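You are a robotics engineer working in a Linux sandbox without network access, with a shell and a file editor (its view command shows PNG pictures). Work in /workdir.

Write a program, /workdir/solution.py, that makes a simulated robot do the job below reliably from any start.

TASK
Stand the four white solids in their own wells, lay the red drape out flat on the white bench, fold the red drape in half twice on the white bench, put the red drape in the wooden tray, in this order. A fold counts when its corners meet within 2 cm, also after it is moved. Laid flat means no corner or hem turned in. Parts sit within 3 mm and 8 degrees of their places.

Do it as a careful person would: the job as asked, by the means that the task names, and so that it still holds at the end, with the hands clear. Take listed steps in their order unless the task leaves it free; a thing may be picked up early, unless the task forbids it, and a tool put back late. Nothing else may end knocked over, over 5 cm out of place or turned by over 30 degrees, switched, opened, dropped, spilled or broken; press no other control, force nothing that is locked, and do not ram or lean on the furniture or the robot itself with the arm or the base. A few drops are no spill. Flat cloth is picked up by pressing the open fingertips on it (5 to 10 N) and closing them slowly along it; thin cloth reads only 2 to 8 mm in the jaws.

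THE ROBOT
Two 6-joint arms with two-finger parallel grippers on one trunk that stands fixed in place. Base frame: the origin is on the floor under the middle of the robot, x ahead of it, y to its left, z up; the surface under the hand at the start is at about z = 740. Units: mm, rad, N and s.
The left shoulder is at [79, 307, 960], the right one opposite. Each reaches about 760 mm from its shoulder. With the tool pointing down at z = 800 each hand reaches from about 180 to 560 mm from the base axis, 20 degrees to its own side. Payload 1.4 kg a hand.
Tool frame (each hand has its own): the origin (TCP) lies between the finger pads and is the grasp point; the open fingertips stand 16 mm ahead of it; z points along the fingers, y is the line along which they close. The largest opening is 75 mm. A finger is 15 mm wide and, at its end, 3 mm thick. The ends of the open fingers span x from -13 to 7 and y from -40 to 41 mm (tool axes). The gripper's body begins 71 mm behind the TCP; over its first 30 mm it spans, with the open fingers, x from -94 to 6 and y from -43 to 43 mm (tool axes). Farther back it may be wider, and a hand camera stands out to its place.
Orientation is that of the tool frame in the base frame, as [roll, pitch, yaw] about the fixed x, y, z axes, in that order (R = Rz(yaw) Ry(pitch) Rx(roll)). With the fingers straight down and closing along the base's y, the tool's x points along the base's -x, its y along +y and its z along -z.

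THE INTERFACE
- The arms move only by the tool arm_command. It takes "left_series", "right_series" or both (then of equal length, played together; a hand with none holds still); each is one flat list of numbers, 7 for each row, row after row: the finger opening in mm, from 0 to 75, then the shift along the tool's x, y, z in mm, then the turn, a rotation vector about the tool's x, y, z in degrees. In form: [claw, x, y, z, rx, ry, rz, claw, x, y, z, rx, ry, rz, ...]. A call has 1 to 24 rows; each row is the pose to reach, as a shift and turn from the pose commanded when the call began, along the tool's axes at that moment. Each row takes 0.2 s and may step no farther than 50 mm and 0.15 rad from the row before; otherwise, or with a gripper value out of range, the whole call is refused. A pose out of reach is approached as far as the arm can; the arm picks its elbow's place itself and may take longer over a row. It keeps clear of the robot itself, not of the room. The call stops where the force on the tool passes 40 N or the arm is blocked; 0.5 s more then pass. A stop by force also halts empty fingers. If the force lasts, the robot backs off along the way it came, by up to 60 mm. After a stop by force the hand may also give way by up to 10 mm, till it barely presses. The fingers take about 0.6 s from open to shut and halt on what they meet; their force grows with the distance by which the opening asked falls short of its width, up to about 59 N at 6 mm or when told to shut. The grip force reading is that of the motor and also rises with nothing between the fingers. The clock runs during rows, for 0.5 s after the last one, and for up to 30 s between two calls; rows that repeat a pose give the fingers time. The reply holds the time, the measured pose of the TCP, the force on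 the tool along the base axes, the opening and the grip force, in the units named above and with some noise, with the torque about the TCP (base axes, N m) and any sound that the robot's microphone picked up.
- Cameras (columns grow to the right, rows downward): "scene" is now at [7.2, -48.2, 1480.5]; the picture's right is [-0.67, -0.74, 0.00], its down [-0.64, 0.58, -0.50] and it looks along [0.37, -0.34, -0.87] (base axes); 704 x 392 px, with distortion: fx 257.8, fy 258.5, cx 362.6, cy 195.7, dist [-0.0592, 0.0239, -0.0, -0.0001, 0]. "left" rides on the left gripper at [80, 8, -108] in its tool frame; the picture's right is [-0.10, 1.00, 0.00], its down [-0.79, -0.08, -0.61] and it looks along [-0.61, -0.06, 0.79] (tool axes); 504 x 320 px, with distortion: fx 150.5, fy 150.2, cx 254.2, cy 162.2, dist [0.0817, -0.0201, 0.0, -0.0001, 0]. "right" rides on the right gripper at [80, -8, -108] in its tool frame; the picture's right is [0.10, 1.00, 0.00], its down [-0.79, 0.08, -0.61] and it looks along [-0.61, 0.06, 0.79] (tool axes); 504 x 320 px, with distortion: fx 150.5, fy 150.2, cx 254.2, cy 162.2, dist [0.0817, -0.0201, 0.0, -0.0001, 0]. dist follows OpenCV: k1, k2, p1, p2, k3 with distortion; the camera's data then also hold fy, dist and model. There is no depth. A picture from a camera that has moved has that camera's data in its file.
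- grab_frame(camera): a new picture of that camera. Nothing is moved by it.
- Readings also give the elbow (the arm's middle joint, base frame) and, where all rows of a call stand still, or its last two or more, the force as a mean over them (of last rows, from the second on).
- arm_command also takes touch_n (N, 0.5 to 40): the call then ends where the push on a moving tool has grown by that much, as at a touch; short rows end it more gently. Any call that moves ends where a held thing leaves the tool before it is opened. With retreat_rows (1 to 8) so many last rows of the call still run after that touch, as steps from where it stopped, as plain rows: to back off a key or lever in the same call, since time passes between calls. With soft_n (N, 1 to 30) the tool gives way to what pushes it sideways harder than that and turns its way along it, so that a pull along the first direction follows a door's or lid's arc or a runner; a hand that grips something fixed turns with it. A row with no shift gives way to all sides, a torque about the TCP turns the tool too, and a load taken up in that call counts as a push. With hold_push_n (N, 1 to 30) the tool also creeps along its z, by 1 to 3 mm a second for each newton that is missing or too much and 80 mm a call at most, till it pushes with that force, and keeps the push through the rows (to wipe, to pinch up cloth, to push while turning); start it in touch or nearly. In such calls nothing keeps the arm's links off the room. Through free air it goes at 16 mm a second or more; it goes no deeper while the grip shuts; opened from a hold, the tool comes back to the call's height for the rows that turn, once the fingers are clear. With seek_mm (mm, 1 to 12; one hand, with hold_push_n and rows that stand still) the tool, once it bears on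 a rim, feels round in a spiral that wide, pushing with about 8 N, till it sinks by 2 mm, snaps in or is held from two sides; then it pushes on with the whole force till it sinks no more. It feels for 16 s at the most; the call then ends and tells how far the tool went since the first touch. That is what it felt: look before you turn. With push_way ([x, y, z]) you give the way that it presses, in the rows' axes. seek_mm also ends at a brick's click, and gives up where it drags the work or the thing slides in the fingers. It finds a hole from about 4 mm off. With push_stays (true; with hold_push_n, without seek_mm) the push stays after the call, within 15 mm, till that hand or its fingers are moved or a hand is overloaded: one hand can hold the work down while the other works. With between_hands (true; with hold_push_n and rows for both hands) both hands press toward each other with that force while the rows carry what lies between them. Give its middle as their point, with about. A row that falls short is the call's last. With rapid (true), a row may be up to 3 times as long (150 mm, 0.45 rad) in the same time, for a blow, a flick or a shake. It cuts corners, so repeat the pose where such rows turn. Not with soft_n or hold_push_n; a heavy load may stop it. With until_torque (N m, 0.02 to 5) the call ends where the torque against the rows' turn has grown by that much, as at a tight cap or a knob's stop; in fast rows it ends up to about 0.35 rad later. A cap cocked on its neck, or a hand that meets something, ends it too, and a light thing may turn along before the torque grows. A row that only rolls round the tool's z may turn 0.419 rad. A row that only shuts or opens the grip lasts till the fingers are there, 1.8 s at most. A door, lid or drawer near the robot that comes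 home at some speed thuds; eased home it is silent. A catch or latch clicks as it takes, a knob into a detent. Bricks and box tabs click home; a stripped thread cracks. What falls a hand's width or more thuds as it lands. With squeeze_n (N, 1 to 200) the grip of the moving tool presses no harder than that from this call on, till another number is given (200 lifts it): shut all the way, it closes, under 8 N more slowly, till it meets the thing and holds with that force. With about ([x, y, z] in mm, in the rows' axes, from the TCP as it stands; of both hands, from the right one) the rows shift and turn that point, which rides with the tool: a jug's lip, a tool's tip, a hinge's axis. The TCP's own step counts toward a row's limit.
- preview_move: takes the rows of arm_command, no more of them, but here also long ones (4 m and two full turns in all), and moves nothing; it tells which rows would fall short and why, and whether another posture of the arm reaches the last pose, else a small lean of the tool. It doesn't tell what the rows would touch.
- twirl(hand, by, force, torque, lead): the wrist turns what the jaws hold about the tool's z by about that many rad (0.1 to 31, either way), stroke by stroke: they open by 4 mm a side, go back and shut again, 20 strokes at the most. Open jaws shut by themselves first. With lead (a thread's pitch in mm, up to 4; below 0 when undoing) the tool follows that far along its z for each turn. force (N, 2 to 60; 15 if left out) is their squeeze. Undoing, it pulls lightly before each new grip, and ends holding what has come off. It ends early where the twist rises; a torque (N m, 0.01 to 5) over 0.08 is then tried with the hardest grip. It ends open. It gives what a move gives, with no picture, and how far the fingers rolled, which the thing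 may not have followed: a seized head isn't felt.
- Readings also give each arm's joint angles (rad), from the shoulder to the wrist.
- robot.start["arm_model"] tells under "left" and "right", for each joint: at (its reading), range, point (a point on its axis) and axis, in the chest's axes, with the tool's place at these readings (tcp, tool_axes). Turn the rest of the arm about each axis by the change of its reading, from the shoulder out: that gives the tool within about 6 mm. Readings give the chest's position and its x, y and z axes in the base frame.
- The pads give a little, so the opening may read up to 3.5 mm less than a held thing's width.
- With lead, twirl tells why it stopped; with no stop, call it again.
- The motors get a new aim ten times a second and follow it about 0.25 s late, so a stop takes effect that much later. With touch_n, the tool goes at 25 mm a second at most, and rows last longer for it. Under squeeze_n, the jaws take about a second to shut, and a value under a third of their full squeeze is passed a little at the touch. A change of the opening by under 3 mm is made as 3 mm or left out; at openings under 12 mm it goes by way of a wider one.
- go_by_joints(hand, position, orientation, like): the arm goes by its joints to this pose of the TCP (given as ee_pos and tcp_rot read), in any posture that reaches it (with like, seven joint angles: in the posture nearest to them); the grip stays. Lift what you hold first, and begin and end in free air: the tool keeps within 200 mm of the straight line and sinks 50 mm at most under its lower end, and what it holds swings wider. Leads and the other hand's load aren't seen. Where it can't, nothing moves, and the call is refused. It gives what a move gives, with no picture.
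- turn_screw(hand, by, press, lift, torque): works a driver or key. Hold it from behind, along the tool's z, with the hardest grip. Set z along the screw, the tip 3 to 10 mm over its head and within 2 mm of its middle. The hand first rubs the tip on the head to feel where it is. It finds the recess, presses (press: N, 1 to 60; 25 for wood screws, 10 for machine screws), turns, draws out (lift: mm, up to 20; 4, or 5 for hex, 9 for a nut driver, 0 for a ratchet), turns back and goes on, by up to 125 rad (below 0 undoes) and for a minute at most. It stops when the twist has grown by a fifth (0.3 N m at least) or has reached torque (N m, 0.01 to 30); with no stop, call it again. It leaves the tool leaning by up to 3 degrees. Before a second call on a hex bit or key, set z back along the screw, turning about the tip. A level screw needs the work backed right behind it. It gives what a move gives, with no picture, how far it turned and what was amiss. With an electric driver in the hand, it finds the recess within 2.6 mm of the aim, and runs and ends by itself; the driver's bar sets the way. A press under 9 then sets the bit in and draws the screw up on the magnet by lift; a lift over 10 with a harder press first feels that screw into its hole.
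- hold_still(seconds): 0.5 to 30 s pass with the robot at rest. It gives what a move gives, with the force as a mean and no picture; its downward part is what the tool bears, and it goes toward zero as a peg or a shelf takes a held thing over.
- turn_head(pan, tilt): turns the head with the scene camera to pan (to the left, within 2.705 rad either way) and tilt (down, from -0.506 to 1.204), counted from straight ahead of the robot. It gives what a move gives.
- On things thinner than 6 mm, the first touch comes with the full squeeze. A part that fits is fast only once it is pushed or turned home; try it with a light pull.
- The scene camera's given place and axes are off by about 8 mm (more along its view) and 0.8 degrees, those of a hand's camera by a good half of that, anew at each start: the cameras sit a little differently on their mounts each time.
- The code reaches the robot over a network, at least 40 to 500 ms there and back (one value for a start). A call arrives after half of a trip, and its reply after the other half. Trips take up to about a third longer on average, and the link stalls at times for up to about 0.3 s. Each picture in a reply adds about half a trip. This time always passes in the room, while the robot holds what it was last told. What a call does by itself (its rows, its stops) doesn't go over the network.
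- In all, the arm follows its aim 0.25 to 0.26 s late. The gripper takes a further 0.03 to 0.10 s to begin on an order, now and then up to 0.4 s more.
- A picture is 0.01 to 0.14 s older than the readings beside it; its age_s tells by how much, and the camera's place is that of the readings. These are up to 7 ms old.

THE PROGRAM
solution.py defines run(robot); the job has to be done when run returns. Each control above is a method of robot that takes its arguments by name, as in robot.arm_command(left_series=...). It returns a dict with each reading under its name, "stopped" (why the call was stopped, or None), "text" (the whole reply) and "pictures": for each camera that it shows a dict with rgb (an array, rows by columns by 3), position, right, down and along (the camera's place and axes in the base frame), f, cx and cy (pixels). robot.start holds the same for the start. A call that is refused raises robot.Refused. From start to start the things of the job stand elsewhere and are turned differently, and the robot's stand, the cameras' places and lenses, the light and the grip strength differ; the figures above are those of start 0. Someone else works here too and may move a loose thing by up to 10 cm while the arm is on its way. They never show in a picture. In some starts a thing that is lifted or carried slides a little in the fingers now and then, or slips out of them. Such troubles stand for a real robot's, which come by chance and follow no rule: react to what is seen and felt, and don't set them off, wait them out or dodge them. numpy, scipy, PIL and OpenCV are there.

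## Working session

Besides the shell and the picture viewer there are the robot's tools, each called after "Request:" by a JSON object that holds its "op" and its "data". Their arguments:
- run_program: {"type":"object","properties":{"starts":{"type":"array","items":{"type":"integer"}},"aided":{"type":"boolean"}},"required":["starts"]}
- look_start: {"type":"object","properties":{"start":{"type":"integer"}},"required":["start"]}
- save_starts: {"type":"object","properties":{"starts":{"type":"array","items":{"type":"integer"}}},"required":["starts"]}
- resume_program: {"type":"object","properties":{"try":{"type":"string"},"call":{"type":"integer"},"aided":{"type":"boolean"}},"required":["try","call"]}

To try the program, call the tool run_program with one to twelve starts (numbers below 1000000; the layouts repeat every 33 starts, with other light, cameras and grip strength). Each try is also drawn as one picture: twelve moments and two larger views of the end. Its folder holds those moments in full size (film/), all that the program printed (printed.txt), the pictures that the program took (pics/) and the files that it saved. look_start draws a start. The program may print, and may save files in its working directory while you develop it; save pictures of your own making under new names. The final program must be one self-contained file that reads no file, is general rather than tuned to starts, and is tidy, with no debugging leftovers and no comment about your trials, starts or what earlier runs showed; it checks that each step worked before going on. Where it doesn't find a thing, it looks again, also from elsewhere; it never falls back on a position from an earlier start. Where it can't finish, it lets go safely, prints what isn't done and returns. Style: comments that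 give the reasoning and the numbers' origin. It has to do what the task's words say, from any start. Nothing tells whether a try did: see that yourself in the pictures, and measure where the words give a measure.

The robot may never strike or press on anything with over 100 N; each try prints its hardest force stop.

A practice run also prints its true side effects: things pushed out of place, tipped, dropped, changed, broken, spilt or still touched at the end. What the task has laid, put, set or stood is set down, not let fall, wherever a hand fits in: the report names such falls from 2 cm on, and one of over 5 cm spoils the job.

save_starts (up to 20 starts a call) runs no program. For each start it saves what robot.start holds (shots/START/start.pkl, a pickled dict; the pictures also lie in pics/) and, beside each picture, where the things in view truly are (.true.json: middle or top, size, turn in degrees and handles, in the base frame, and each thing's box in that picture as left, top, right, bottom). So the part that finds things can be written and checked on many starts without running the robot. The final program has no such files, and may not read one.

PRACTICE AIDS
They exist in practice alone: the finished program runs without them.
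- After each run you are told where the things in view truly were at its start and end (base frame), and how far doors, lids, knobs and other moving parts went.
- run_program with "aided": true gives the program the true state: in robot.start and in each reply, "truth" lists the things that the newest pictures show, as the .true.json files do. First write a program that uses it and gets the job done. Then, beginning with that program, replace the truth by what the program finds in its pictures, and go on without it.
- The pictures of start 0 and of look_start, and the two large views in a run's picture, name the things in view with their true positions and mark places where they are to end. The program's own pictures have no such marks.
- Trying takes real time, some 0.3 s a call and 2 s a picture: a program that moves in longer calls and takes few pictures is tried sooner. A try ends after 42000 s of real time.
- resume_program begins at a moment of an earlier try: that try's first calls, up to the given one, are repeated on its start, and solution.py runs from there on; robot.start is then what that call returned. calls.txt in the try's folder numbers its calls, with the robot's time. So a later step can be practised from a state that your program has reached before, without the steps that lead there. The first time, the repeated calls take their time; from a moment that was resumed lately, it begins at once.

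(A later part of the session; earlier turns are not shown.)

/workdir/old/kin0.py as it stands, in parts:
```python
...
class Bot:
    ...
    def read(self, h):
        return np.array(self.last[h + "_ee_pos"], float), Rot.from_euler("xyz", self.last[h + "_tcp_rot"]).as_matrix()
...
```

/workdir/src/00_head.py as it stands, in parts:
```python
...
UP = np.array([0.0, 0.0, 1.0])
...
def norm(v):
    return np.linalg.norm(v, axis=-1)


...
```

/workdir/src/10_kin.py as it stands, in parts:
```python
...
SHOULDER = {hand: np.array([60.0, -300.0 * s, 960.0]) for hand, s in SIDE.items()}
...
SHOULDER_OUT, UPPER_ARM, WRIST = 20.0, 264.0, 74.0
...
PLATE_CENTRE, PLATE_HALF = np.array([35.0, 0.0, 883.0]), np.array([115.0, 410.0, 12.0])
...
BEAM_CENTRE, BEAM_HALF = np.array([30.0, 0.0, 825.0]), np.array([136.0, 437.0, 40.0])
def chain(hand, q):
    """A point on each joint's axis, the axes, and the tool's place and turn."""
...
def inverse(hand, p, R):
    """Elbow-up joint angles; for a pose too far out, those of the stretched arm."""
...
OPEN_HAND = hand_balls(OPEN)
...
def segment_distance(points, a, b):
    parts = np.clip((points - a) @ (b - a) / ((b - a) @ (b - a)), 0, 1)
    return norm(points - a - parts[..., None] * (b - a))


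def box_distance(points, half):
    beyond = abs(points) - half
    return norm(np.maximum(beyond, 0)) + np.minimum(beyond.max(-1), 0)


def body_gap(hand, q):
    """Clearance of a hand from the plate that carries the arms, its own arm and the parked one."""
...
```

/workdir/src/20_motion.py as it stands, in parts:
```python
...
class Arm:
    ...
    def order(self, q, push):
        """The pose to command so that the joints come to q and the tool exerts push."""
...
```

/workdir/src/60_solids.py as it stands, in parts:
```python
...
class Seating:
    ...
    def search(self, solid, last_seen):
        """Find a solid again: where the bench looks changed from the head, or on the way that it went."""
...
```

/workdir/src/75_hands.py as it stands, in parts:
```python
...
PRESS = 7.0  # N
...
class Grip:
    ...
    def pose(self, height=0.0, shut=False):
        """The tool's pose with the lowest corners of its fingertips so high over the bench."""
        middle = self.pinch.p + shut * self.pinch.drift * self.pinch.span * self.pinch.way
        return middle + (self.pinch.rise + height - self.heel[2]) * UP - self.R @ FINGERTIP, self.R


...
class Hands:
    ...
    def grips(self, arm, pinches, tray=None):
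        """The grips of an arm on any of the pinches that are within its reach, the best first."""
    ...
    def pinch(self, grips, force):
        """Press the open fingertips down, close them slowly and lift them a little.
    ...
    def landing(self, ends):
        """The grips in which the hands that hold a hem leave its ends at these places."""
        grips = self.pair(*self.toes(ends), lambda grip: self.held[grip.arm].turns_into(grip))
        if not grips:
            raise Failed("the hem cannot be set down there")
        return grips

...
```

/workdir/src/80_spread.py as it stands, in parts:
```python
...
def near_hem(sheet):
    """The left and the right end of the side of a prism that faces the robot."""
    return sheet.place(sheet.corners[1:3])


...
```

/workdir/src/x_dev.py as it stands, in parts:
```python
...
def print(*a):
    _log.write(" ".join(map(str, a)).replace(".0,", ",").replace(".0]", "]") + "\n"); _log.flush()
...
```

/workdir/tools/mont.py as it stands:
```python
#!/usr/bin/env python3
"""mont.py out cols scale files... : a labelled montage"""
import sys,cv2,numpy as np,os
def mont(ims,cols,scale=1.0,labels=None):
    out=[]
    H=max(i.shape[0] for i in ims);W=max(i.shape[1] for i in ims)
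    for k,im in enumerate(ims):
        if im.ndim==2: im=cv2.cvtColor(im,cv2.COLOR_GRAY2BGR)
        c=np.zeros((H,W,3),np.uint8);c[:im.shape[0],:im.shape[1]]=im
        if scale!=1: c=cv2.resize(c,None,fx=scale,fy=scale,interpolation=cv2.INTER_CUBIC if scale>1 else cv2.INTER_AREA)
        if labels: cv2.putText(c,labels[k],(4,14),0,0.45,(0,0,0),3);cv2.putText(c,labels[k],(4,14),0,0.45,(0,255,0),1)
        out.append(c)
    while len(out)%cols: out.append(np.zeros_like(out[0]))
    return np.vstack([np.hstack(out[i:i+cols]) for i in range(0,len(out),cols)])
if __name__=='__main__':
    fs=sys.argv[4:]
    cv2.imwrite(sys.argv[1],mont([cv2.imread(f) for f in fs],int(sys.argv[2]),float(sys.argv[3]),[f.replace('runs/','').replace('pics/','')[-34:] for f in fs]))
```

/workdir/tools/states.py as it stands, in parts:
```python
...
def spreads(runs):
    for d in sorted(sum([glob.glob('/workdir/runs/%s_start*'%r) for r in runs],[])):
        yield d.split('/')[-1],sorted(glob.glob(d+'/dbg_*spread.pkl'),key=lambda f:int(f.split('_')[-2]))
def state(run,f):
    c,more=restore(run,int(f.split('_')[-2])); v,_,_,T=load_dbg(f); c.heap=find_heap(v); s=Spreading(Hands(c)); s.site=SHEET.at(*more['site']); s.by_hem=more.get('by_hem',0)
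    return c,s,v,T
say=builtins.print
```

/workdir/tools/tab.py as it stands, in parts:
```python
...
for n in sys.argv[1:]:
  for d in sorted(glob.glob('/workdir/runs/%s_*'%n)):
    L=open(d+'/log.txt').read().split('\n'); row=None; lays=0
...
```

```bash
cd /workdir && grep -n "!" runs/167_start149/log.txt | head; grep -m3 "out of reach" runs/167_start149/texts.txt | cut -c1-900; grep -n -B6 -A3 "could not be shifted" runs/167_start136/log.txt | cut -c1-170 | head -80
```

```text
54:  ! left hand out of reach, approached as far as the arm can: row 6 (row 6: the arm would meet the robot's body; short by 5.0 mm and 0.0 rad) [38.6, 38]
96:  ! left hand out of reach, approached as far as the arm can: row 8 (row 8: the arm would meet the robot's body; short by 4.0 mm and 0.0 rad) [50.6, 51.1]
140:  ! left hand out of reach, approached as far as the arm can: row 7 (row 7: the arm would meet the robot's body; short by 4.0 mm and 0.0 rad) [44.8, 44.5]
181:  ! left hand out of reach, approached as far as the arm can: row 7 (row 7: the arm would meet the robot's body; short by 5.0 mm and 0.0 rad) [44.4, 44.5]
229:  ! left hand out of reach, approached as far as the arm can: row 7 (row 7: the arm would meet the robot's body; short by 5.0 mm and 0.0 rad) [45.1, 44.7]
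270:  ! left hand out of reach, approached as far as the arm can: row 6 (row 6: the arm would meet the robot's body; short by 5.0 mm and 0.0 rad) [38.6, 38.1]
313:  ! left hand out of reach, approached as far as the arm can: row 7 (row 7: the arm would meet the robot's body; short by 5.0 mm and 0.0 rad) [44.3, 45.1]
406:  ! left hand out of reach, approached as far as the arm can: row 7 (row 7: the arm would meet the robot's body; short by 4.0 mm and 0.0 rad) [45, 44.5]
108 arm_command {'stopped': None, 'text': "t: 271.2\nleft_ee_pos: [320.3, 306.7, 767.1]\nleft_tcp_rot: [-2.878, 0.37, -2.247]\nleft_contact_force: [4.8, -4.3, 7.9]\nleft_wrist_torque: [0.23, 0.21, 0.08]\nleft_width: 38.6\nleft_gripper_force: 0.1\nleft_joint angles: [-0.093, 0.164, 0.0, 2.714, -0.183, 1.641, 0.735]\nleft_elbow: [123.0, 306.1, 1219.9]\nleft hand out of reach, approached as far as the arm can: row 6 (row 6: the arm would meet the robot's body; short by 5.0 mm and 0.0 rad)\nright_ee_pos: [300.7, 3.7, 760.6]\nright_tcp_rot: [3.042, -0.016, 2.389]\nright_contact_force: [5.2, 4.7, 4.3]\nright_wrist_torque: [-0.06, 0.13, 0.03]\nright_width: 38.0\nright_gripper_force: 0.1\nright_joint angles: [0.778, 0.644, 0.0, 1.918, 0.482, 1.552, 1.532]\nright_elbow: [187.0, -174.9, 1171.0]\nleft joints allow a turn about the tool's z of: [0.0, -1.396]\nright joints allow a turn about the tool
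164 arm_command {'stopped': None, 'text': "t: 411.9\nleft_ee_pos: [316.7, 309.1, 768.0]\nleft_tcp_rot: [-2.885, 0.368, -2.248]\nleft_contact_force: [4.4, -2.4, 6.0]\nleft_wrist_torque: [0.29, 0.15, 0.06]\nleft_width: 50.6\nleft_gripper_force: 0.1\nleft_joint angles: [-0.105, 0.15, 0.0, 2.721, -0.169, 1.641, 0.724]\nleft_elbow: [119.0, 305.9, 1221.1]\nleft hand out of reach, approached as far as the arm can: row 8 (row 8: the arm would meet the robot's body; short by 4.0 mm and 0.0 rad)\nright_ee_pos: [299.8, 5.1, 762.0]\nright_tcp_rot: [3.03, -0.016, 2.39]\nright_contact_force: [5.1, 5.2, 3.9]\nright_wrist_torque: [-0.12, 0.15, 0.01]\nright_width: 51.1\nright_gripper_force: 0.0\nright_joint angles: [0.782, 0.632, 0.0, 1.934, 0.464, 1.552, 1.538]\nright_elbow: [185.0, -176.0, 1173.0]\nleft joints allow a turn about the tool's z of: [0.0, -1.396]\nright joints allow a turn about the tool's
220 arm_command {'stopped': None, 'text': "t: 551.2\nleft_ee_pos: [315.5, 313.2, 766.4]\nleft_tcp_rot: [-2.904, 0.379, -2.243]\nleft_contact_force: [4.0, -2.9, 7.7]\nleft_wrist_torque: [0.12, 0.25, 0.06]\nleft_width: 44.8\nleft_gripper_force: 0.1\nleft_joint angles: [-0.106, 0.155, 0.0, 2.721, -0.169, 1.662, 0.726]\nleft_elbow: [120.9, 306.0, 1221.1]\nleft hand out of reach, approached as far as the arm can: row 7 (row 7: the arm would meet the robot's body; short by 4.0 mm and 0.0 rad)\nright_ee_pos: [296.9, -3.1, 760.5]\nright_tcp_rot: [3.058, -0.009, 2.393]\nright_contact_force: [5.4, 3.1, 5.1]\nright_wrist_torque: [-0.08, 0.09, 0.05]\nright_width: 44.5\nright_gripper_force: 0.1\nright_joint angles: [0.775, 0.632, 0.0, 1.937, 0.489, 1.557, 1.525]\nright_elbow: [186.0, -177.0, 1173.0]\nleft joints allow a turn about the tool's z of: [0.0, -1.396]\nright joints allow a turn about the to
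6-site [ 470. -290.] 15 4.61 1 [84.  0.] [-17.3 -17.3]
7-shift holder [84.  0.] 0 0.03 right [ 38. -67.   0.] 16.0 50 call 39
8-   refind holder 0.84 vs truth [6.  0.8 1.7] tilt 0/0
9-   width 20.2
10-   refind holder 0.82 vs truth [ 6.4 -1.   3.8] tilt 0/0
11-shift holder [ -9.8 -20.3] -4 -0.67 right [ 38. -67.   0.] 16.0 50 call 55
12:Taking the drape anew: the holder could not be shifted.
13-   refind holder 0.88 vs truth [ 4.5 -2.7  2.2] tilt 0/0
14-   refind tray 0.76 vs truth [-2.6  1.4  2.1] tilt 0/0
15-site [ 460. -270.] 10 0.56 1 [0. 0.] [-52.   0.]
--
332-   refind tray 0.64 vs truth [-3.3 -0.1  0.7] tilt 0/0
333-   from home tray [3.  5.4] 0
334-   refind holder 0.88 vs truth [ 4.5 -2.7  2.2] tilt 0/0
335-   refind tray 0.76 vs truth [-3.3  1.3  2.1] tilt 0/0
336-   from home holder [93.8 20.3] 4
337-shift holder [-93.8 -20.3] -4 -0.62 right [ 38. -67.   0.] 16.0 50 call 529
338:Giving this up: the holder could not be shifted.
339-Traceback (most recent call last):
340-  File "solution.py", line 3284, in run
341-    part()
--
346-  File "solution.py", line 3274, in put_back
347-    cell.shift(thing, max(goals, key=lambda goal: min(cell.shift_plan(thing, goal)[0], 0.4)
348-    ~~~~~~~~~~^^^^^^^^^^^^^^^^^^^^^^^^^^^^^^^^^^^^^^^^^^^^^^^^^^^^^^^^^^^^^^^^^^^^^^^^^^^^^
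349-                          - 0.05 * (goal is not home) + can_slide(cell, thing, goal)))
350-                          ^^^^^^^^^^^^^^^^^^^^^^^^^^^^^^^^^^^^^^^^^^^^^^^^^^^^^^^^^^^^
351-  File "solution.py", line 1409, in shift
352:    raise Failed(f"the {thing.name} could not be shifted")
353:<run_path>.Failed: the holder could not be shifted
354-
355-All steps are done.
356-DONE 4 calls 529
```

```bash
cd /workdir && cat tools/states.py tools/plans.py tools/lib.py; grep -h "^site\|^shift holder\|from home holder" runs/165_*/log.txt | head -60; nproc
```

```text
exec(open('/workdir/tools/cells.py').read())
import builtins,re
def print(*a): pass
def is_corner(p): return ''
def restore(run,call):
    d=pickle.load(open("/workdir/runs/%s/keep_%03d.pkl"%(run,call),"rb")); r=R0(); r.start=pickle.load(open("/workdir/shots/0/start.pkl","rb")); c=Cell(r)
    for o,s in zip(c.arms+list(c.cameras.values()),d["arms"]+d["cams"]): o.__dict__.update(s)
    for k,s in d["things"].items(): o=copy.copy(HOLDER); o.__dict__.update(s); setattr(c,k,o)
    shapes={s.name:s for s in SOLIDS+[HOLDER,TRAY]}
    c.solids={k:shapes[k].at(*v) for k,v in d["solids"].items()}; c.homes={k:shapes[k].at(*v) for k,v in d["homes"].items()}; c.seated=d["seated"]
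    return c,d["more"]
def spreads(runs):
    for d in sorted(sum([glob.glob('/workdir/runs/%s_start*'%r) for r in runs],[])):
        yield d.split('/')[-1],sorted(glob.glob(d+'/dbg_*spread.pkl'),key=lambda f:int(f.split('_')[-2]))
def state(run,f):
    c,more=restore(run,int(f.split('_')[-2])); v,_,_,T=load_dbg(f); c.heap=find_heap(v); s=Spreading(Hands(c)); s.site=SHEET.at(*more['site']); s.by_hem=more.get('by_hem',0)
    return c,s,v,T
say=builtins.print
"""plans.py layouts...: plans the site anew and draws it"""
exec(open('/workdir/tools/states.py').read())
ims=[]
for s in map(int,sys.argv[1:]):
    c=cell_of(s); t=time.time()
    for a in c.arms: a.wall = c.bench.R[:, 0], c.bench.R[:, 0] @ c.bench.p + c.bench.across / 2
    try:
        site,goals=plan_site(c); say(s,site.p[:2],round(np.degrees(site.yaw)),'%.2f'%site_cost(c,site),[(g.p-k.p)[:2].round().tolist() for k,g in goals.items()],'%.0fs'%(time.time()-t),flush=True)
        im=plan_picture(c,[(site,(0,0,255))]+[(g,(0,160,0)) for g in goals.values()])[:,100:]
    except Failed as e: say(s,e); im=plan_picture(c)[:,100:]
    im=im.copy(); cv2.putText(im,str(s),(5,15),0,.5,(0,0,0)); ims.append(im)
ims+=[ims[0]*0]*(-len(ims)%4)
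cv2.imwrite('/workdir/v/a%s.png'%sys.argv[1],np.vstack([np.hstack(ims[i:i+4]) for i in range(0,len(ims),4)]))
"""Loads the src modules for offline work."""
import glob,pickle,sys,json,time
sys.path.insert(0,'/workdir/tools')
from mont import mont
for _f in sorted(glob.glob('/workdir/src/[0-9]*.py')): exec(compile(open(_f).read(),_f,'exec'))
np.set_printoptions(precision=2,suppress=True,linewidth=170)
def bgr(v,scale=1):
    im=(np.clip(v.colour[...,::-1]*215,0,255)).astype(np.uint8)
    return cv2.resize(im,None,fx=scale,fy=scale,interpolation=cv2.INTER_CUBIC) if scale!=1 else im.copy()
def dots(im,uv,scale=1,col=(0,255,0),r=1):
    for u in np.asarray(uv).reshape(-1,2):
        if abs(u).max()<5000: cv2.circle(im,tuple(int(round(16*((x+.5)*scale-.5))) for x in u),int(16*r),col,-1,cv2.LINE_AA,4)
    return im
def load_survey(f):
    st,out=pickle.load(open(f,'rb'))
    arms={h:Arm(h,st) for h in SIDE};cams={h:Camera(h,st,arms.get(h)) for h in ('scene','left','right')}
    V=[];T={t['name']:t for t in st['truth']}
    for o in out:
        if o['cam'] in arms: arms[o['cam']].drag=o['drag'];arms[o['cam']].width=75
        V.append(View(cams[o['cam']],o['pic']));T.update(o['truth'])
    return V,T,arms,cams

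SHAPES={s.name:s for s in (CUBE,HEXAGON,CYLINDER,BALL,HOLDER,TRAY,BOARD)}
def show(*a,**k): pass
def miss(*a): return ''
def load_dbg(f):
    d=pickle.load(open(f,'rb')); v=View.__new__(View); v.__dict__.update(d['view']); v.colour=v.colour.astype(np.float32); v.grey=v.colour.mean(2); v.bench=v.open&v.white&(v.grey>0.38)
    return v,[SHAPES[n].at(p,R) for n,p,R in d['things'] if n in SHAPES],d['points'],d['truth']
site [470.  90.] -5 0.46 1 [0. 0.] [   0.  -121.3]
   from home holder [0. 0.] 0
site [ 420. -270.] 0 7.03 8 [ 60. 120.] [-69.3 -17.3]
shift holder [ 60. 120.] 0 0.38 right [-38. -38.  20.] 44.0 55 call 251
   from home holder [ 63.5 125.8] -2
shift holder [ -63.5 -125.8] 2 0.28 right [-38. -38.  20.] 44.0 55 call 974
   from home holder [-2.2  7.1] 0
site [460. 140.] -5 0.77 1 [0. 0.] [   0. -208.]
   from home holder [0. 0.] 0
site [450. 190.] -5 0.03 1 [0. 0.] [0. 0.]
   from home holder [0. 0.] 0
site [440.  60.] 0 0.57 1 [0. 0.] [   0. -156.]
   from home holder [0. 0.] 0
shift holder [-35.9 -33.4] 0 0.80 right [38. 67.  0.] 16.0 35 call 69
site [ 430. -270.] 0 5.64 1 [72. 84.] [-52.   0.]
shift holder [72. 84.] 0 0.67 left [38. 38. 20.] 44.0 50 call 231
   from home holder [35.7 66.1] -1
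shift holder [-35.7 -66.1] 1 0.53 right [38. 38. 20.] 44.0 55 call 942
   from home holder [-5.3  2.9] 5
site [440. 130.] 0 0.46 1 [0. 0.] [   0.  -138.7]
   from home holder [0. 0.] 0
shift holder [-38.2 -10.9] 0 0.70 right [-38. -67.   0.] 16.0 35 call 57
site [ 460. -330.] 15 7.92 6 [ 72. 120.] [-34.7 -34.7]
shift holder [ 72. 120.] 0 0.01 right [-38. -38.  20.] 44.0 55 call 329
   from home holder [ 35.8 105.6] -2
shift holder [ -35.8 -105.6] 2 0.03 right [-38. -38.  20.] 44.0 55 call 709
   from home holder [-7.4  4.4] 3
site [450. 200.] -5 0.49 1 [0. 0.] [   0.  -138.7]
site [450. 200.] -5 0.61 1 [0. 0.] [   0. -150.]
site [ 420. -250.] 0 9.04 1 [180.  84.] [0. 0.]
shift holder [180.  84.] 0 0.20 right [38. 38. 20.] 44.0 50 call 182
   from home holder [181.3  77.5] 2
shift holder [-181.3  -77.5] -2 0.49 right [38. 38. 20.] 44.0 55 call 804
   from home holder [5.  3.3] -2
site [440.  40.] 0 0.68 1 [0. 0.] [-104.  -190.7]
   from home holder [0. 0.] 0
2
```

```bash
cd /workdir && cat tools/cells.py | head -50; grep -n "def body_gap" -A32 src/*.py | cut -c1-190
```

```text
"""cell_of(layout): a Cell with the true furnishing and the solids seated; draw(cells): plan pictures"""
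exec(open('/workdir/tools/lib.py').read())
KNOWN=pickle.load(open('/workdir/tools/known.pkl','rb'))
KNOWN[4]['parts board']=dict(centre=[559,122,747],yaw=45)
for s,y in ((8,240),(13,140),(14,140),(15,140),(28,240)): KNOWN[s]['white bench']=dict(top=[496,y,740],yaw=90)
class R0: pass
class _S: calls=0
SPY=[_S]
def cell_of(s):
    r=R0(); r.start=pickle.load(open(f'/workdir/shots/{s}/start.pkl','rb')); c=Cell(r); T=KNOWN[s]
    f=lambda sh,n: sh.at(at_height(T[n]['centre'],sh.p[2]),rz(np.radians(T[n]['yaw'])))
    c.holder,c.tray,c.board=f(HOLDER,'wooden holder'),f(TRAY,'wooden tray'),f(BOARD,'parts board')
    b=T['white bench']; c.bench=BENCH.at(b['top'],rz(np.radians(b['yaw']-90)))
    for sh in SOLIDS: c.solids[sh.name]=seated_pose(sh,c.holder); c.seated.add(sh.name)
    return c
def plan_picture(c,extra=(),lines=(),k=0.3):
    im=np.full((int(1150*k),int(1700*k),3),255,np.uint8)
    px=lambda P: np.int32(np.c_[(850-np.reshape(P,(-1,3))[:,1])*k,(1000-np.reshape(P,(-1,3))[:,0])*k])
    box=lambda t,col,w=1: cv2.polylines(im,[px(t.place(t.corners[:t.sides]))],True,col,w,cv2.LINE_AA)
    cv2.fillPoly(im,[px([[-80,-410,0],[150,-410,0],[150,410,0],[-80,410,0]])],(220,220,220))
    for t,col in ((c.bench,(0,0,0)),(c.holder,(0,140,220)),(c.tray,(0,140,220)),(c.board,(220,100,0))): box(t,col)
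    for t,col in extra: box(t,col)
    for P in lines: cv2.polylines(im,[px(P)],False,(200,0,200),1,cv2.LINE_AA)
    return im
src/10_kin.py:102:def body_gap(hand, q):
src/10_kin.py-103-    """Clearance of a hand from the plate that carries the arms, its own arm and the parked one."""
src/10_kin.py-104-    points, _, p, R = chain(hand, q)
src/10_kin.py-105-    centres = np.vstack([p + OPEN_HAND[:, :3] @ R.T, points[3:5]])
src/10_kin.py-106-    radii = np.append(OPEN_HAND[:, 3], [40, 40])
src/10_kin.py-107-    gaps = [box_distance(centres - PLATE_CENTRE, PLATE_HALF), box_distance(centres - BEAM_CENTRE, BEAM_HALF),
src/10_kin.py-108-            segment_distance(centres, points[1], points[2]) - 45]
src/10_kin.py-109-    own, other = SHOULDER[hand], SHOULDER[hand] * [1, -1, 1]
src/10_kin.py-110-    gaps += [segment_distance(centres, own - 70 * UP, own) - 50,
src/10_kin.py-111-             segment_distance(centres, other - 70 * UP, other + UPPER_ARM * UP) - 115]
src/10_kin.py-112-    return (np.min(gaps, 0) - radii).min()
src/10_kin.py-113-
src/10_kin.py-114-
src/10_kin.py-115-def arm_balls(hand, q):
src/10_kin.py-116-    """The centres of the balls that cover an arm from its shoulder to its fingers."""
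src/10_kin.py-117-    points, _, p, R = chain(hand, q)
src/10_kin.py-118-    frames = [(point, rz(SIDE[hand] * q[0]) @ ry(pitch)) for point, pitch in zip(points[1:4], np.cumsum(q[1:4]))]
src/10_kin.py-119-    return np.vstack([p + balls[:, :3] @ R.T for (p, R), balls in zip(frames + [(p, R)], LINK_BALLS)])
src/10_kin.py-120-
src/10_kin.py-121-
src/10_kin.py-122-def arms_gap(left, right):
src/10_kin.py-123-    """Clearance between the arms at these joint angles."""
src/10_kin.py-124-    return (cdist(arm_balls("left", left), arm_balls("right", right)) - LINK_RADII[:, None] - LINK_RADII).min()
```

```bash
cd /workdir && cat > /tmp/bg.py <<'E'
exec(open('/workdir/tools/lib.py').read())
import re,ast
print(PLATE_CENTRE,PLATE_HALF,BEAM_CENTRE,BEAM_HALF)
for f in sorted(glob.glob('/workdir/runs/1[5-6]*/texts.txt')):
    for l in open(f):
        if "would meet the robot" not in l: continue
        t=ast.literal_eval(l[l.index('{'):])['text']
        for m in re.finditer(r"(left|right) hand out of reach.*",t):
            if "robot's body" not in m[0]: continue
            h=m[1]; p=np.array(eval(re.search(h+r'_ee_pos: (.*)',t)[1])); R=Rotation.from_euler('xyz',eval(re.search(h+r'_tcp_rot: (.*)',t)[1])).as_matrix()
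            q=inverse(h,p,R)
            points,_,p2,R2=chain(h,q); centres=np.vstack([p+OPEN_HAND[:,:3]@R.T,points[3:5]]); radii=np.append(OPEN_HAND[:,3],[40,40])
            own,other=SHOULDER[h],SHOULDER[h]*[1,-1,1]
            g=[box_distance(centres-PLATE_CENTRE,PLATE_HALF),box_distance(centres-BEAM_CENTRE,BEAM_HALF),segment_distance(centres,points[1],points[2])-45,segment_distance(centres,own-70*UP,own)-50,segment_distance(centres,other-70*UP,other+UPPER_ARM*UP)-115]
            g=np.array(g)-radii
            print(f.split('/')[-2],l.split()[0],h,p,'gaps',g.min(1).round(),g.argmin(1),centres[g.min(0).argmin()].round(),m[0][m[0].index('short by'):],q.round(2))
E
python3 /tmp/bg.py; grep -n "^site\|farthest" runs/167_start149/log.txt | head -5; grep -n "OPEN_HAND\|def hand_balls" -A0 src/10_kin.py; sed -n 60,101p src/10_kin.py
```

```text
[ 35.   0. 883.] [115. 410.  12.] [ 30.   0. 825.] [136. 437.  40.]
151_start16 35 left [  53.  -220.5  947. ] gaps [ 26.  56. 167. 382. -77.] [ 5  5 45 45  0] [  52. -262.  951.] short by 4.0 mm and 0.017 rad) [1.71 0.62 1.24 0.83 2.2  1.27]
165_start96 34 left [  94.7 -241.8  916. ] gaps [-12.  18. 167. 343. -84.] [ 5  5 45 45 10] [  83. -277.  932.] short by 9.0 mm and 0.0 rad) [1.59 0.57 1.52 0.41 2.08 1.34]
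167_start139 34 left [  44.4 -205.5  944.3] gaps [ 23.  53. 167. 367. -63.] [ 5  5 45 45 36] [  59. -226. 1051.] short by 6.0 mm and 0.017 rad) [1.71 0.56 1.34 0.79 2.16 1.27]
167_start149 108 left [320.3 306.7 767.1] gaps [ 49.  27.  71.  99. 414.] [43 43 45 45 43] [219. 230. 841.] short by 5.0 mm and 0.0 rad) [-0.09  0.16  2.71 -0.18  1.64  0.73]
167_start149 164 left [316.7 309.1 768. ] gaps [ 46.  24.  70.  97. 415.] [43 43 45 45 43] [216. 232. 843.] short by 4.0 mm and 0.0 rad) [-0.1   0.15  2.72 -0.17  1.64  0.73]
167_start149 220 left [315.5 313.2 766.4] gaps [ 47.  24.  70.  97. 417.] [43 43 45 45 43] [216. 233. 840.] short by 4.0 mm and 0.0 rad) [-0.11  0.16  2.72 -0.17  1.66  0.73]
167_start149 277 left [316.4 310.4 766.5] gaps [ 48.  25.  70.  98. 415.] [43 43 45 45 43] [217. 231. 841.] short by 5.0 mm and 0.0 rad) [-0.1   0.16  2.72 -0.17  1.66  0.74]
167_start149 335 left [318.2 311.1 767.1] gaps [ 48.  26.  70.  98. 416.] [43 43 45 45 43] [218. 232. 841.] short by 5.0 mm and 0.0 rad) [-0.1   0.16  2.72 -0.18  1.65  0.73]
167_start149 390 left [317.2 290.7 766. ] gaps [ 48.  26.  70.  97. 397.] [43 43 45 45 43] [218. 212. 841.] short by 5.0 mm and 0.0 rad) [-0.01  0.16  2.72 -0.17  1.69  0.81]
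167_start149 446 left [319.5 311.8 767.3] gaps [ 49.  27.  70.  97. 418.] [43 43 45 45 43] [219. 233. 840.] short by 5.0 mm and 0.0 rad) [-0.11  0.16  2.72 -0.19  1.65  0.72]
167_start149 564 left [319.3 306.8 767.3] gaps [ 49.  27.  70.  98. 412.] [43 43 45 45 43] [219. 228. 841.] short by 4.0 mm and 0.0 rad) [-0.08  0.16  2.72 -0.18  1.66  0.75]
167_start159 144 left [318.4 356.6 770.6] gaps [ 41.  17.  79.  82. 465.] [43 43 45 43 43] [209. 285. 839.] short by 4.0 mm and 0.0 rad) [-0.25  0.16  2.67 -0.16  1.62  0.42]
6:site [440. 160.] 0 0.18 1 [0. 0.] [  0. -52.]
34:   farthest 187.0 of 187.0
50:   farthest 310 of 310
75:   farthest 219.0 of 219.0
92:   farthest 310 of 310
71:def hand_balls(claw):
--
83:OPEN_HAND = hand_balls(OPEN)
84:BEHIND_FINGERS = OPEN_HAND[:, 2] < -60
--
88:              np.array([(-60, 0, 30, 40), (-70, 0, 80, 40), (0, 0, 75, 42)]), OPEN_HAND]
--
105:    centres = np.vstack([p + OPEN_HAND[:, :3] @ R.T, points[3:5]])
106:    radii = np.append(OPEN_HAND[:, 3], [40, 40])
    bend = np.arccos(np.clip(cosine, -1, 1))
    lift = np.arctan2(out, up) - np.arctan2(fore * np.sin(bend), UPPER_ARM + fore * np.cos(bend))
    elbow = bend + ELBOW_STRAIGHT
    return np.array([s * azimuth, lift, elbow, pitch - lift - elbow, swing, roll])


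def tool_turn(yaw, lean=0.0):
    """Fingers down and closing across the heading yaw, their tips leaning toward it."""
    return rz(yaw) @ ry(np.pi - lean)


def hand_balls(claw):
    """Balls (x, y, z, radius in the tool frame) that cover the fingers, their roots, body and camera."""
    # Cuts through a finger: z, the x of its sloping edge, half its thickness.
    cuts = [(15, -8, 1), (2, -17, 2), (-12, -26, 3), (-26, -36, 5), (-40, -45, 8), (-58, -58, 11)]
    balls = [(x, s * (claw / 2 + r), z, r) for z, edge, r in cuts
             for x in np.linspace(edge + r, 6 - r / 2, 3) for s in (-1, 1)]
    balls += [(-79, s * (claw / 2 + 4.5), -64, 22) for s in (-1, 1)]
    balls += [(x, y, -94, 26) for x in (-74, -20) for y in (-22, 22)]
    return np.array(balls + [(42, 0, -130, 22), (88, 0, -118, 26), (-44, 0, -150, 38)], float)


OPEN = 75.0
OPEN_HAND = hand_balls(OPEN)
BEHIND_FINGERS = OPEN_HAND[:, 2] < -60
# The same for upper arm, forearm, wrist and hand, sized by where preview_move lets the arms meet.
LINK_BALLS = [np.array([(0, 0, 60, 50), (0, 0, 130, 45), (0, 0, 200, 55), (0, 0, 264, 65)]),
              np.array([(-55, 0, 60, 50), (-60, 0, 120, 40), (-60, 0, 180, 42), (-60, 0, 245, 50)]),
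              np.array([(-60, 0, 30, 40), (-70, 0, 80, 40), (0, 0, 75, 42)]), OPEN_HAND]
LINK_RADII = np.vstack(LINK_BALLS)[:, 3]


def segment_distance(points, a, b):
    parts = np.clip((points - a) @ (b - a) / ((b - a) @ (b - a)), 0, 1)
    return norm(points - a - parts[..., None] * (b - a))


def box_distance(points, half):
    beyond = abs(points) - half
    return norm(np.maximum(beyond, 0)) + np.minimum(beyond.max(-1), 0)
```

```bash
cd /workdir && cat > /tmp/lg.py <<'E'
exec(open('/workdir/tools/states.py').read())
for run,fs in spreads(['167','165']):
    if len(fs)<2: continue
    c,s,v,T=state(run,fs[1])
    ends=s.landing(); out=[]
    for arm,toes in zip(c.arms,s.hands.toes(ends)):
        gs=s.hands.grips(arm,toes)
        for f in (1,-1):
            g=next((g for g in gs if g.facing==f),None)
            if g: 
                p,R=g.pose(); a=copy.copy(arm); a.trim=np.zeros(6); a.aim=g.q; a.drag=np.zeros(6)
                told=a.order(g.q,-PRESS*(UP+0.4*g.pinch.way))
                out.append('%s%+d lean %d gap %.0f told %.0f'%(arm.hand[0],f,np.degrees(g.lean),body_gap(arm.hand,g.q-arm.offset),body_gap(arm.hand,inverse(arm.hand,*told))))
    say(run,s.site.p[:2],round(np.degrees(s.site.yaw)),'shift %.0f'%norm(ends[0]-near_hem(s.site)[0]),' | '.join(out))
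E
python3 /tmp/lg.py
```

```text
165_start72 [470.  90.] -5 shift 0 l+1 lean -25 gap 32 told 2 | l-1 lean 0 gap 62 told 48 | r+1 lean 0 gap 49 told 28 | r-1 lean 0 gap 30 told 8
165_start73 [ 420. -270.] 0 shift 0 l+1 lean 45 gap 26 told 10 | l-1 lean -14 gap 27 told -4 | r+1 lean -14 gap 33 told 24
165_start74 [460. 140.] -5 shift 0 l-1 lean 0 gap 54 told 42 | r+1 lean -5 gap 28 told 3 | r-1 lean 29 gap 27 told 8
165_start77 [450. 190.] -5 shift 0 l-1 lean 0 gap 49 told 38 | r+1 lean -5 gap 31 told 11 | r-1 lean 14 gap 25 told 5
165_start80 [440.  60.] 0 shift 0 l-1 lean -5 gap 30 told 14 | r+1 lean 0 gap 29 told 9 | r-1 lean 25 gap 28 told 9
165_start82 [ 430. -270.] 0 shift 0 l+1 lean 29 gap 29 told 11 | l-1 lean -10 gap 26 told 4 | r+1 lean -5 gap 34 told 24
165_start84 [440. 130.] 0 shift 0 l-1 lean -5 gap 29 told 16 | r+1 lean -5 gap 28 told 4 | r-1 lean 29 gap 29 told 11
165_start90 [ 460. -330.] 15 shift 0 l+1 lean 35 gap 26 told 6 | r+1 lean 0 gap 91 told 89
165_start93 [450. 200.] -5 shift 0 l-1 lean 0 gap 25 told 17 | r+1 lean -5 gap 27 told 2 | r-1 lean 35 gap 31 told 13
165_start96 [ 420. -250.] 0 shift 0 l+1 lean 35 gap 29 told 12 | l-1 lean -10 gap 32 told 9 | r+1 lean -10 gap 24 told 16
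165_start97 [440.  40.] 0 shift 0 l-1 lean -10 gap 29 told 13 | r+1 lean -5 gap 30 told 9 | r-1 lean 25 gap 28 told 9
167_start132 [ 420. -290.] 0 shift 0 l+1 lean 40 gap 28 told 12 | l-1 lean -14 gap 26 told 3 | r+1 lean -10 gap 24 told 15
167_start133 [460. 170.] -5 shift 0 l-1 lean 0 gap 59 told 49 | r+1 lean 0 gap 35 told 15 | r-1 lean 14 gap 26 told 6
167_start136 [ 460. -270.] 10 shift 0 l+1 lean 25 gap 27 told 7 | l-1 lean -5 gap 25 told 4 | r+1 lean 0 gap 65 told 58
167_start139 [ 420. -230.] 0 shift 0 l+1 lean 45 gap 23 told 8 | l-1 lean -14 gap 26 told -2 | r+1 lean -14 gap 31 told 22
167_start140 [460. 140.] -5 shift 0 l-1 lean 0 gap 56 told 44 | r+1 lean -5 gap 28 told 2 | r-1 lean 29 gap 26 told 7
167_start141 [440.  90.] 0 shift 10 l+1 lean 5 gap 18 told -9 | l-1 lean 10 gap 21 told 0 | r+1 lean 0 gap 32 told 12 | r-1 lean 14 gap 29 told 8
167_start143 [450. 190.] -5 shift 0 l-1 lean 0 gap 51 told 40 | r+1 lean -5 gap 31 told 11 | r-1 lean 14 gap 25 told 5
167_start146 [460.  70.] -5 shift 0 l+1 lean -10 gap 28 told -3 | l-1 lean 0 gap 51 told 36 | r+1 lean 0 gap 41 told 19 | r-1 lean 20 gap 29 told 7
167_start149 [440. 160.] 0 shift 20 l-1 lean 20 gap 13 told -11 | r+1 lean 0 gap 38 told 18 | r-1 lean 5 gap 29 told 8
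167_start156 [ 430. -330.] 5 shift 0 l+1 lean 40 gap 30 told 12 | l-1 lean -10 gap 30 told 3 | r+1 lean -5 gap 36 told 32
167_start159 [450. 210.] -5 shift 20 l-1 lean 20 gap 17 told -3 | r+1 lean 0 gap 34 told 13 | r-1 lean 14 gap 27 told 8
167_start163 [440.  40.] 0 shift 0 l-1 lean -10 gap 28 told 13 | r+1 lean -5 gap 29 told 9 | r-1 lean 25 gap 28 told 8
```

```bash
cd /workdir && cat tools/gw.py | head -30; python3 tools/gw.py 163 165 167
```

```text
import glob,re,sys
import numpy as np
rows=[]
g=lambda l:np.array([[int(v) for v in re.search(r' %s (\S+)'%k,l).group(1).split(',')] for k in 'xyz'])
tp=lambda l:np.array([[int(v) for v in a.split(',')]+[float(w)] for a,w in re.findall(r'tip (\S+) w(\S+)',l)])
for d in sorted(sum([glob.glob('runs/%s_*'%a) for a in sys.argv[1:]],[])):
    L=open(d+'/log.txt').read().split('\n'); st=0; S={}; w1=None
    for l in L:
        if l.startswith('RESULT flat'): w1=None
        if l.startswith('T hang') and not st and len(tp(l))==2: w1=tp(l)[:,3]
        if l.startswith('   packet'): st=1; S={'lean':[],'ev':''}
        if not st: continue
        if l.startswith('   agreement'): S['lean'].append(l.split('] [')[1].split(']')[0].split()[1])
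        if l.startswith('  !') and 'shut' not in S and 'pressed' in S: S['ev']+='!'
        if l.startswith('   misses'): S['n']=S.get('n',0)+1
        for k in ('before','pressed','shut','hang'):
            if l.startswith('T '+k+' ') and k not in S: S[k]=l
        if 'hang' in S and (l.startswith('T folded') or l.startswith('T LAID')):
            b,p,s,h,f=(g(x) for x in (S['before'],S['pressed'],S['shut'],S['hang'],l))
            w=max(np.linalg.norm(f[:,i]-f[:,j]) for i in range(4) for j in range(4))
            side=np.sign(b[0]); o=np.lexsort((b[2],side)); t=tp(S['pressed'])
            rows.append((w,'%-10s %3d | x %s y %s | travel %s | tipx %s z %s | w1 %s w %s lean %s n%d %s'%(d[5:].replace('start',''),w,b[0,o],b[1,o]-int(t[1,1]),((p-s)[0]*side)[o].astype(int),t[:,0].astype(int),t[:,2].astype(int),w1,tp(S['hang'])[:,3],S['lean'],S.get('n',0),S['ev'])))
            st=0
for w,r in sorted(rows): print(re.sub(r'\s+',' ',r).replace("'",''))
167_136 10 | x [-196 -196 192 191] y [-22 -21 -16 -16] | travel [12 13 18 20] | tipx [-1 -2] z [ 4 -2] | w1 [1.8 1.8] w [2.2 3. ] lean [30., -10.] n1 
163_17 11 | x [-199 -198 198 195] y [-20 -19 -23 -26] | travel [17 19 12 16] | tipx [-1 0] z [-1 4] | w1 [2.4 2. ] w [2. 3.1] lean [15., 25.] n2 
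163_29 11 | x [-191 -196 197 200] y [-22 -23 -19 -21] | travel [20 22 18 20] | tipx [0 0] z [0 0] | w1 [1.9 1.9] w [2. 3.2] lean [15., -20.] n3 
163_22 11 | x [-197 -198 189 195] y [-24 -19 -24 -28] | travel [17 18 16 17] | tipx [-4 0] z [-1 3] | w1 [1.8 1.8] w [2.2 2.9] lean [15., -20.] n2 
165_73 11 | x [-193 -193 197 200] y [-20 -19 -13 -20] | travel [14 16 15 17] | tipx [-4 -1] z [-1 0] | w1 [2.2 1.8] w [2.9 3.6] lean [25., -10.] n2 
165_82 12 | x [-190 -183 194 195] y [-26 -26 -14 -14] | travel [12 12 15 16] | tipx [-1 0] z [ 6 -2] | w1 [2.1 1.8] w [2.7 3. ] lean [40., 0.] n1 
163_12 12 | x [-196 -199 197 198] y [-18 -19 -19 -21] | travel [14 13 20 19] | tipx [ 0 -1] z [ 0 -1] | w1 [1.9 1.9] w [2.7 3. ] lean [25., -10.] n1 
165_90 12 | x [-194 -187 193 195] y [-21 -23 -21 -22] | travel [16 15 16 19] | tipx [1 1] z [ 3 -1] | w1 [1.8 1.8] w [2.1 3.5] lean [45., 5.] n1 
163_25 13 | x [-199 -199 192 195] y [-29 -28 -22 -27] | travel [10 10 18 19] | tipx [-3 -5] z [-1 5] | w1 [1.9 1.9] w [2.2 2.6] lean [10., 35.] n2 
167_159 13 | x [-197 -197 197 197] y [-24 -28 -16 -19] | travel [17 18 20 20] | tipx [-4 1] z [-3 4] | w1 [1.7 2. ] w [2.4 3.1] lean [15., 30.] n2 
163_0 16 | x [-197 -193 190 199] y [-20 -19 -21 -23] | travel [17 16 33 28] | tipx [0 0] z [ 6 -2] | w1 [1.9 1.9] w [2.2 3. ] lean [30., -10.] n1 
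165_80 16 | x [-199 -199 192 197] y [-21 -23 -27 -28] | travel [15 17 22 23] | tipx [-1 -3] z [-2 -2] | w1 [1.8 1.9] w [2.1 2.9] lean [15., -20.] n1 
165_97 16 | x [-195 -193 195 198] y [-21 -21 -17 -22] | travel [15 14 16 15] | tipx [-2 1] z [-1 1] | w1 [1.8 1.8] w [2.2 2.6] lean [20., -15.] n1 
163_4 16 | x [-191 -194 193 192] y [-27 -26 -31 -24] | travel [12 14 16 16] | tipx [ 1 -2] z [-2 -3] | w1 [1.8 1.8] w [1.6 2.2] lean [40., -5.] n1 
163_21 17 | x [-203 -198 188 197] y [-18 -21 -25 -26] | travel [19 17 16 19] | tipx [-1 -2] z [-1 1] | w1 [2.2 1.7] w [1.7 2.5] lean [10., -30.] n2 
163_26 17 | x [-197 -194 194 195] y [-24 -23 -20 -24] | travel [15 15 19 18] | tipx [-3 0] z [ 1 -3] | w1 [1.8 1.8] w [2.2 2.9] lean [15., -20.] n3 
165_84 18 | x [-195 -196 194 189] y [-23 -24 -19 -16] | travel [14 13 15 15] | tipx [-2 5] z [ 0 -1] | w1 [1.8 1.8] w [2.6 3. ] lean [15., -20.] n3 
165_96 18 | x [-191 -195 198 196] y [-26 -25 -16 -24] | travel [12 13 21 41] | tipx [1 0] z [ 2 -1] | w1 [1.6 2.3] w [2.8 3. ] lean [35., -10.] n1 
167_140 18 | x [-196 -194 191 194] y [-16 -14 -27 -30] | travel [13 14 19 21] | tipx [-3 -2] z [0 0] | w1 [2.2 2.2] w [1.9 2.5] lean [10., -25.] n2 
167_143 19 | x [-196 -195 192 195] y [-22 -25 -25 -30] | travel [16 19 21 20] | tipx [-2 2] z [1 4] | w1 [1.7 1.7] w [2.3 2.3] lean [5., -25.] n3 
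167_163 20 | x [-194 -198 190 195] y [-21 -22 -19 -20] | travel [20 21 14 18] | tipx [0 1] z [-2 -1] | w1 [1.9 2.2] w [1.7 2.6] lean [15., -20.] n2 !
165_77 25 | x [-188 -193 198 184] y [-20 -24 -25 -10] | travel [13 13 19 19] | tipx [-2 1] z [-2 6] | w1 [1.8 2.1] w [2.1 2.5] lean [-10., 35.] n2 
165_73 29 | x [-194 -195 198 195] y [-20 -19 -15 -17] | travel [13 14 17 20] | tipx [-4 -2] z [0 1] | w1 [2.2 1.8] w [2.2 1.8] lean [25., -15.] n2 
167_146 30 | x [-201 -197 197 186] y [-18 -17 -26 -25] | travel [18 16 18 13] | tipx [ 0 -2] z [0 0] | w1 [1.8 1.8] w [2.9 2.6] lean [15., -20.] n2 
165_72 32 | x [-199 -183 195 202] y [-10 -11 -16 -16] | travel [17 15 19 19] | tipx [-3 -2] z [0 0] | w1 [2.2 1.8] w [2. 2.3] lean [15., -20.] n2 
165_77 35 | x [-192 -195 195 191] y [-28 -23 -29 -28] | travel [22 26 25 25] | tipx [-1 -6] z [-2 6] | w1 [1.8 1.8] w [2.2 2.6] lean [5., 40.] n3 
163_8 35 | x [-196 -189 199 194] y [ -7 -17 -26 -26] | travel [43 35 20 20] | tipx [-2 0] z [-1 -1] | w1 [1.8 1.8] w [1.8 2.4] lean [5., -30.] n4 
165_74 36 | x [-195 -196 188 193] y [-24 -26 -23 -24] | travel [ 9 9 20 23] | tipx [-1 -6] z [ 1 -3] | w1 [1.8 2.2] w [2.2 3.2] lean [20., -20.] n2 
167_132 55 | x [-200 -181 197 178] y [-25 -11 -17 -1] | travel [14 14 19 18] | tipx [-1 -4] z [ 1 -1] | w1 [1.9 2.3] w [2.7 2.7] lean [30., -10.] n1 
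165_93 57 | x [-199 -195 195 198] y [-17 -21 -20 -23] | travel [22 20 12 13] | tipx [-2 2] z [0 2] | w1 [1.8 2. ] w [2.2 2.4] lean [20., -15.] n2 
167_141 67 | x [-201 -197 191 199] y [-22 -24 -30 -28] | travel [19 18 14 16] | tipx [ 0 -1] z [1 1] | w1 [1.8 2.2] w [2.2 2.7] lean [15., -20.] n2 
167_133 129 | x [-202 -200 194 179] y [-19 -23 -30 -13] | travel [ 8 15 9 18] | tipx [-4 -6] z [0 5] | w1 [1.8 1.8] w [3. 2.1] lean [5., 40.] n1 
167_140 141 | x [-195 -193 191 196] y [-17 -24 -21 -27] | travel [ 9 14 5 18] | tipx [-2 1] z [-1 0] | w1 [1.8 2.2] w [2.2 2.2] lean [5., -25.] n1 
165_82 160 | x [-191 -189 197 201] y [-27 -26 -27 -26] | travel [ 7 12 7 18] | tipx [1 1] z [ 6 -2] | w1 [2.1 1.8] w [2.1 1.8] lean [35., 0.] n1 !
167_139 169 | x [-194 -193 189 187] y [-18 -20 -18 -20] | travel [ 9 13 30 24] | tipx [-3 1] z [-1 -2] | w1 [1.8 1.8] w [3. 2.2] lean [30., -5.] n1 !
167_146 180 | x [-201 -198 190 194] y [-19 -22 -25 -25] | travel [ 7 16 12 15] | tipx [-4 -4] z [0 0] | w1 [1.8 2. ] w [2.1 2.2] lean [15., -20.] n1 
167_156 240 | x [-192 -201 201 185] y [-26 -27 -16 -17] | travel [12 19 5 7] | tipx [ 2 -3] z [-1 1] | w1 [1.9 1.9] w [1.9 1.9] lean [30., -10.] n1 
```

```bash
cd /workdir && cat > /tmp/fr.py <<'E'
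exec(open('/workdir/tools/lib.py').read())
import re,ast
rows=[]
g=lambda l:np.array([[int(v) for v in re.search(r' %s (\S+)'%k,l).group(1).split(',')] for k in 'xyz'])
for d in sorted(sum([glob.glob('/workdir/runs/%s_*'%a) for a in ('163','165','167')],[])):
    L=open(d+'/log.txt').read().split('\n'); st=0
    TX={}
    for l in open(d+'/texts.txt'):
        TX[int(l.split()[0])]=(l.split()[1],ast.literal_eval(l[l.index('{'):]).get('text',''))
    val=lambda t,k:np.array(eval(re.search(k+r': (.*)',t)[1]))
    # fold-2 presses: found by the widths
    seq=[]
    last=0
    for l in L:
        m=re.search(r'call (\d+)',l)
        if m: last=int(m[1])
        if l.startswith('   packet'): st=1; S={'m':[],'from':last}
        if not st: continue
        if l.startswith('   misses') and 'shut' not in S: S['m'].append(np.array([float(x) for x in l[l.index('[')+1:l.index(']')].split()]))
        for k in ('before','pressed','shut','hang'):
            if l.startswith('T '+k+' ') and k not in S: S[k]=l
        if 'hang' in S and (l.startswith('T folded') or l.startswith('T LAID')):
            f=g(l); w=max(np.linalg.norm(f[:,i]-f[:,j]) for i in range(4) for j in range(4)); st=0
            # the call at which both widths are about 36
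            c=next(c for c in sorted(TX) if c>S['from'] and 'right_width' in TX[c][1] and abs(val(TX[c][1],'right_width')-36)<3.5 and abs(val(TX[c][1],'left_width')-36)<3.5 and val(TX[c][1],'right_ee_pos')[2]<775 and any('right_width' in TX.get(c+k,('',''))[1] and abs(val(TX[c+k][1],'right_width')-20)<4 for k in (1,2,3)))
            cs=[k for k in range(c-4,c+4) if TX[k][0]=='arm_command']; i=cs.index(c)
            out=''
            for k in cs[max(0,i-2):i+2]:
                t=TX[k][1]; R=Rotation.from_euler('xyz',val(t,'right_tcp_rot')).as_matrix()
                out+=' | w%4.1f fz%5.1f roll%5.1f z%5.1f'%(val(t,'right_width'),val(t,'right_contact_force')[2],np.degrees(R[2,1])*np.sign(R[0,1]),val(t,'right_ee_pos')[2]-750)
            rp=''.join('R' if abs(m[1])>1.6 else 'l' if abs(m[0])>1.6 else '' for m in S['m'])
            rows.append((w,'%-8s %3d %-4s%s'%(d.split('/')[-1].replace('start',''),w,rp,out)))
for w,r in sorted(rows): print(r)
E
python3 /tmp/fr.py
```

```text
Traceback (most recent call last):
  File "/tmp/fr.py", line 26, in <module>
    cs=[k for k in range(c-4,c+4) if TX[k][0]=='arm_command']; i=cs.index(c)
                                                                 ~~~~~~~~^^^
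ValueError: 432 is not in list
```

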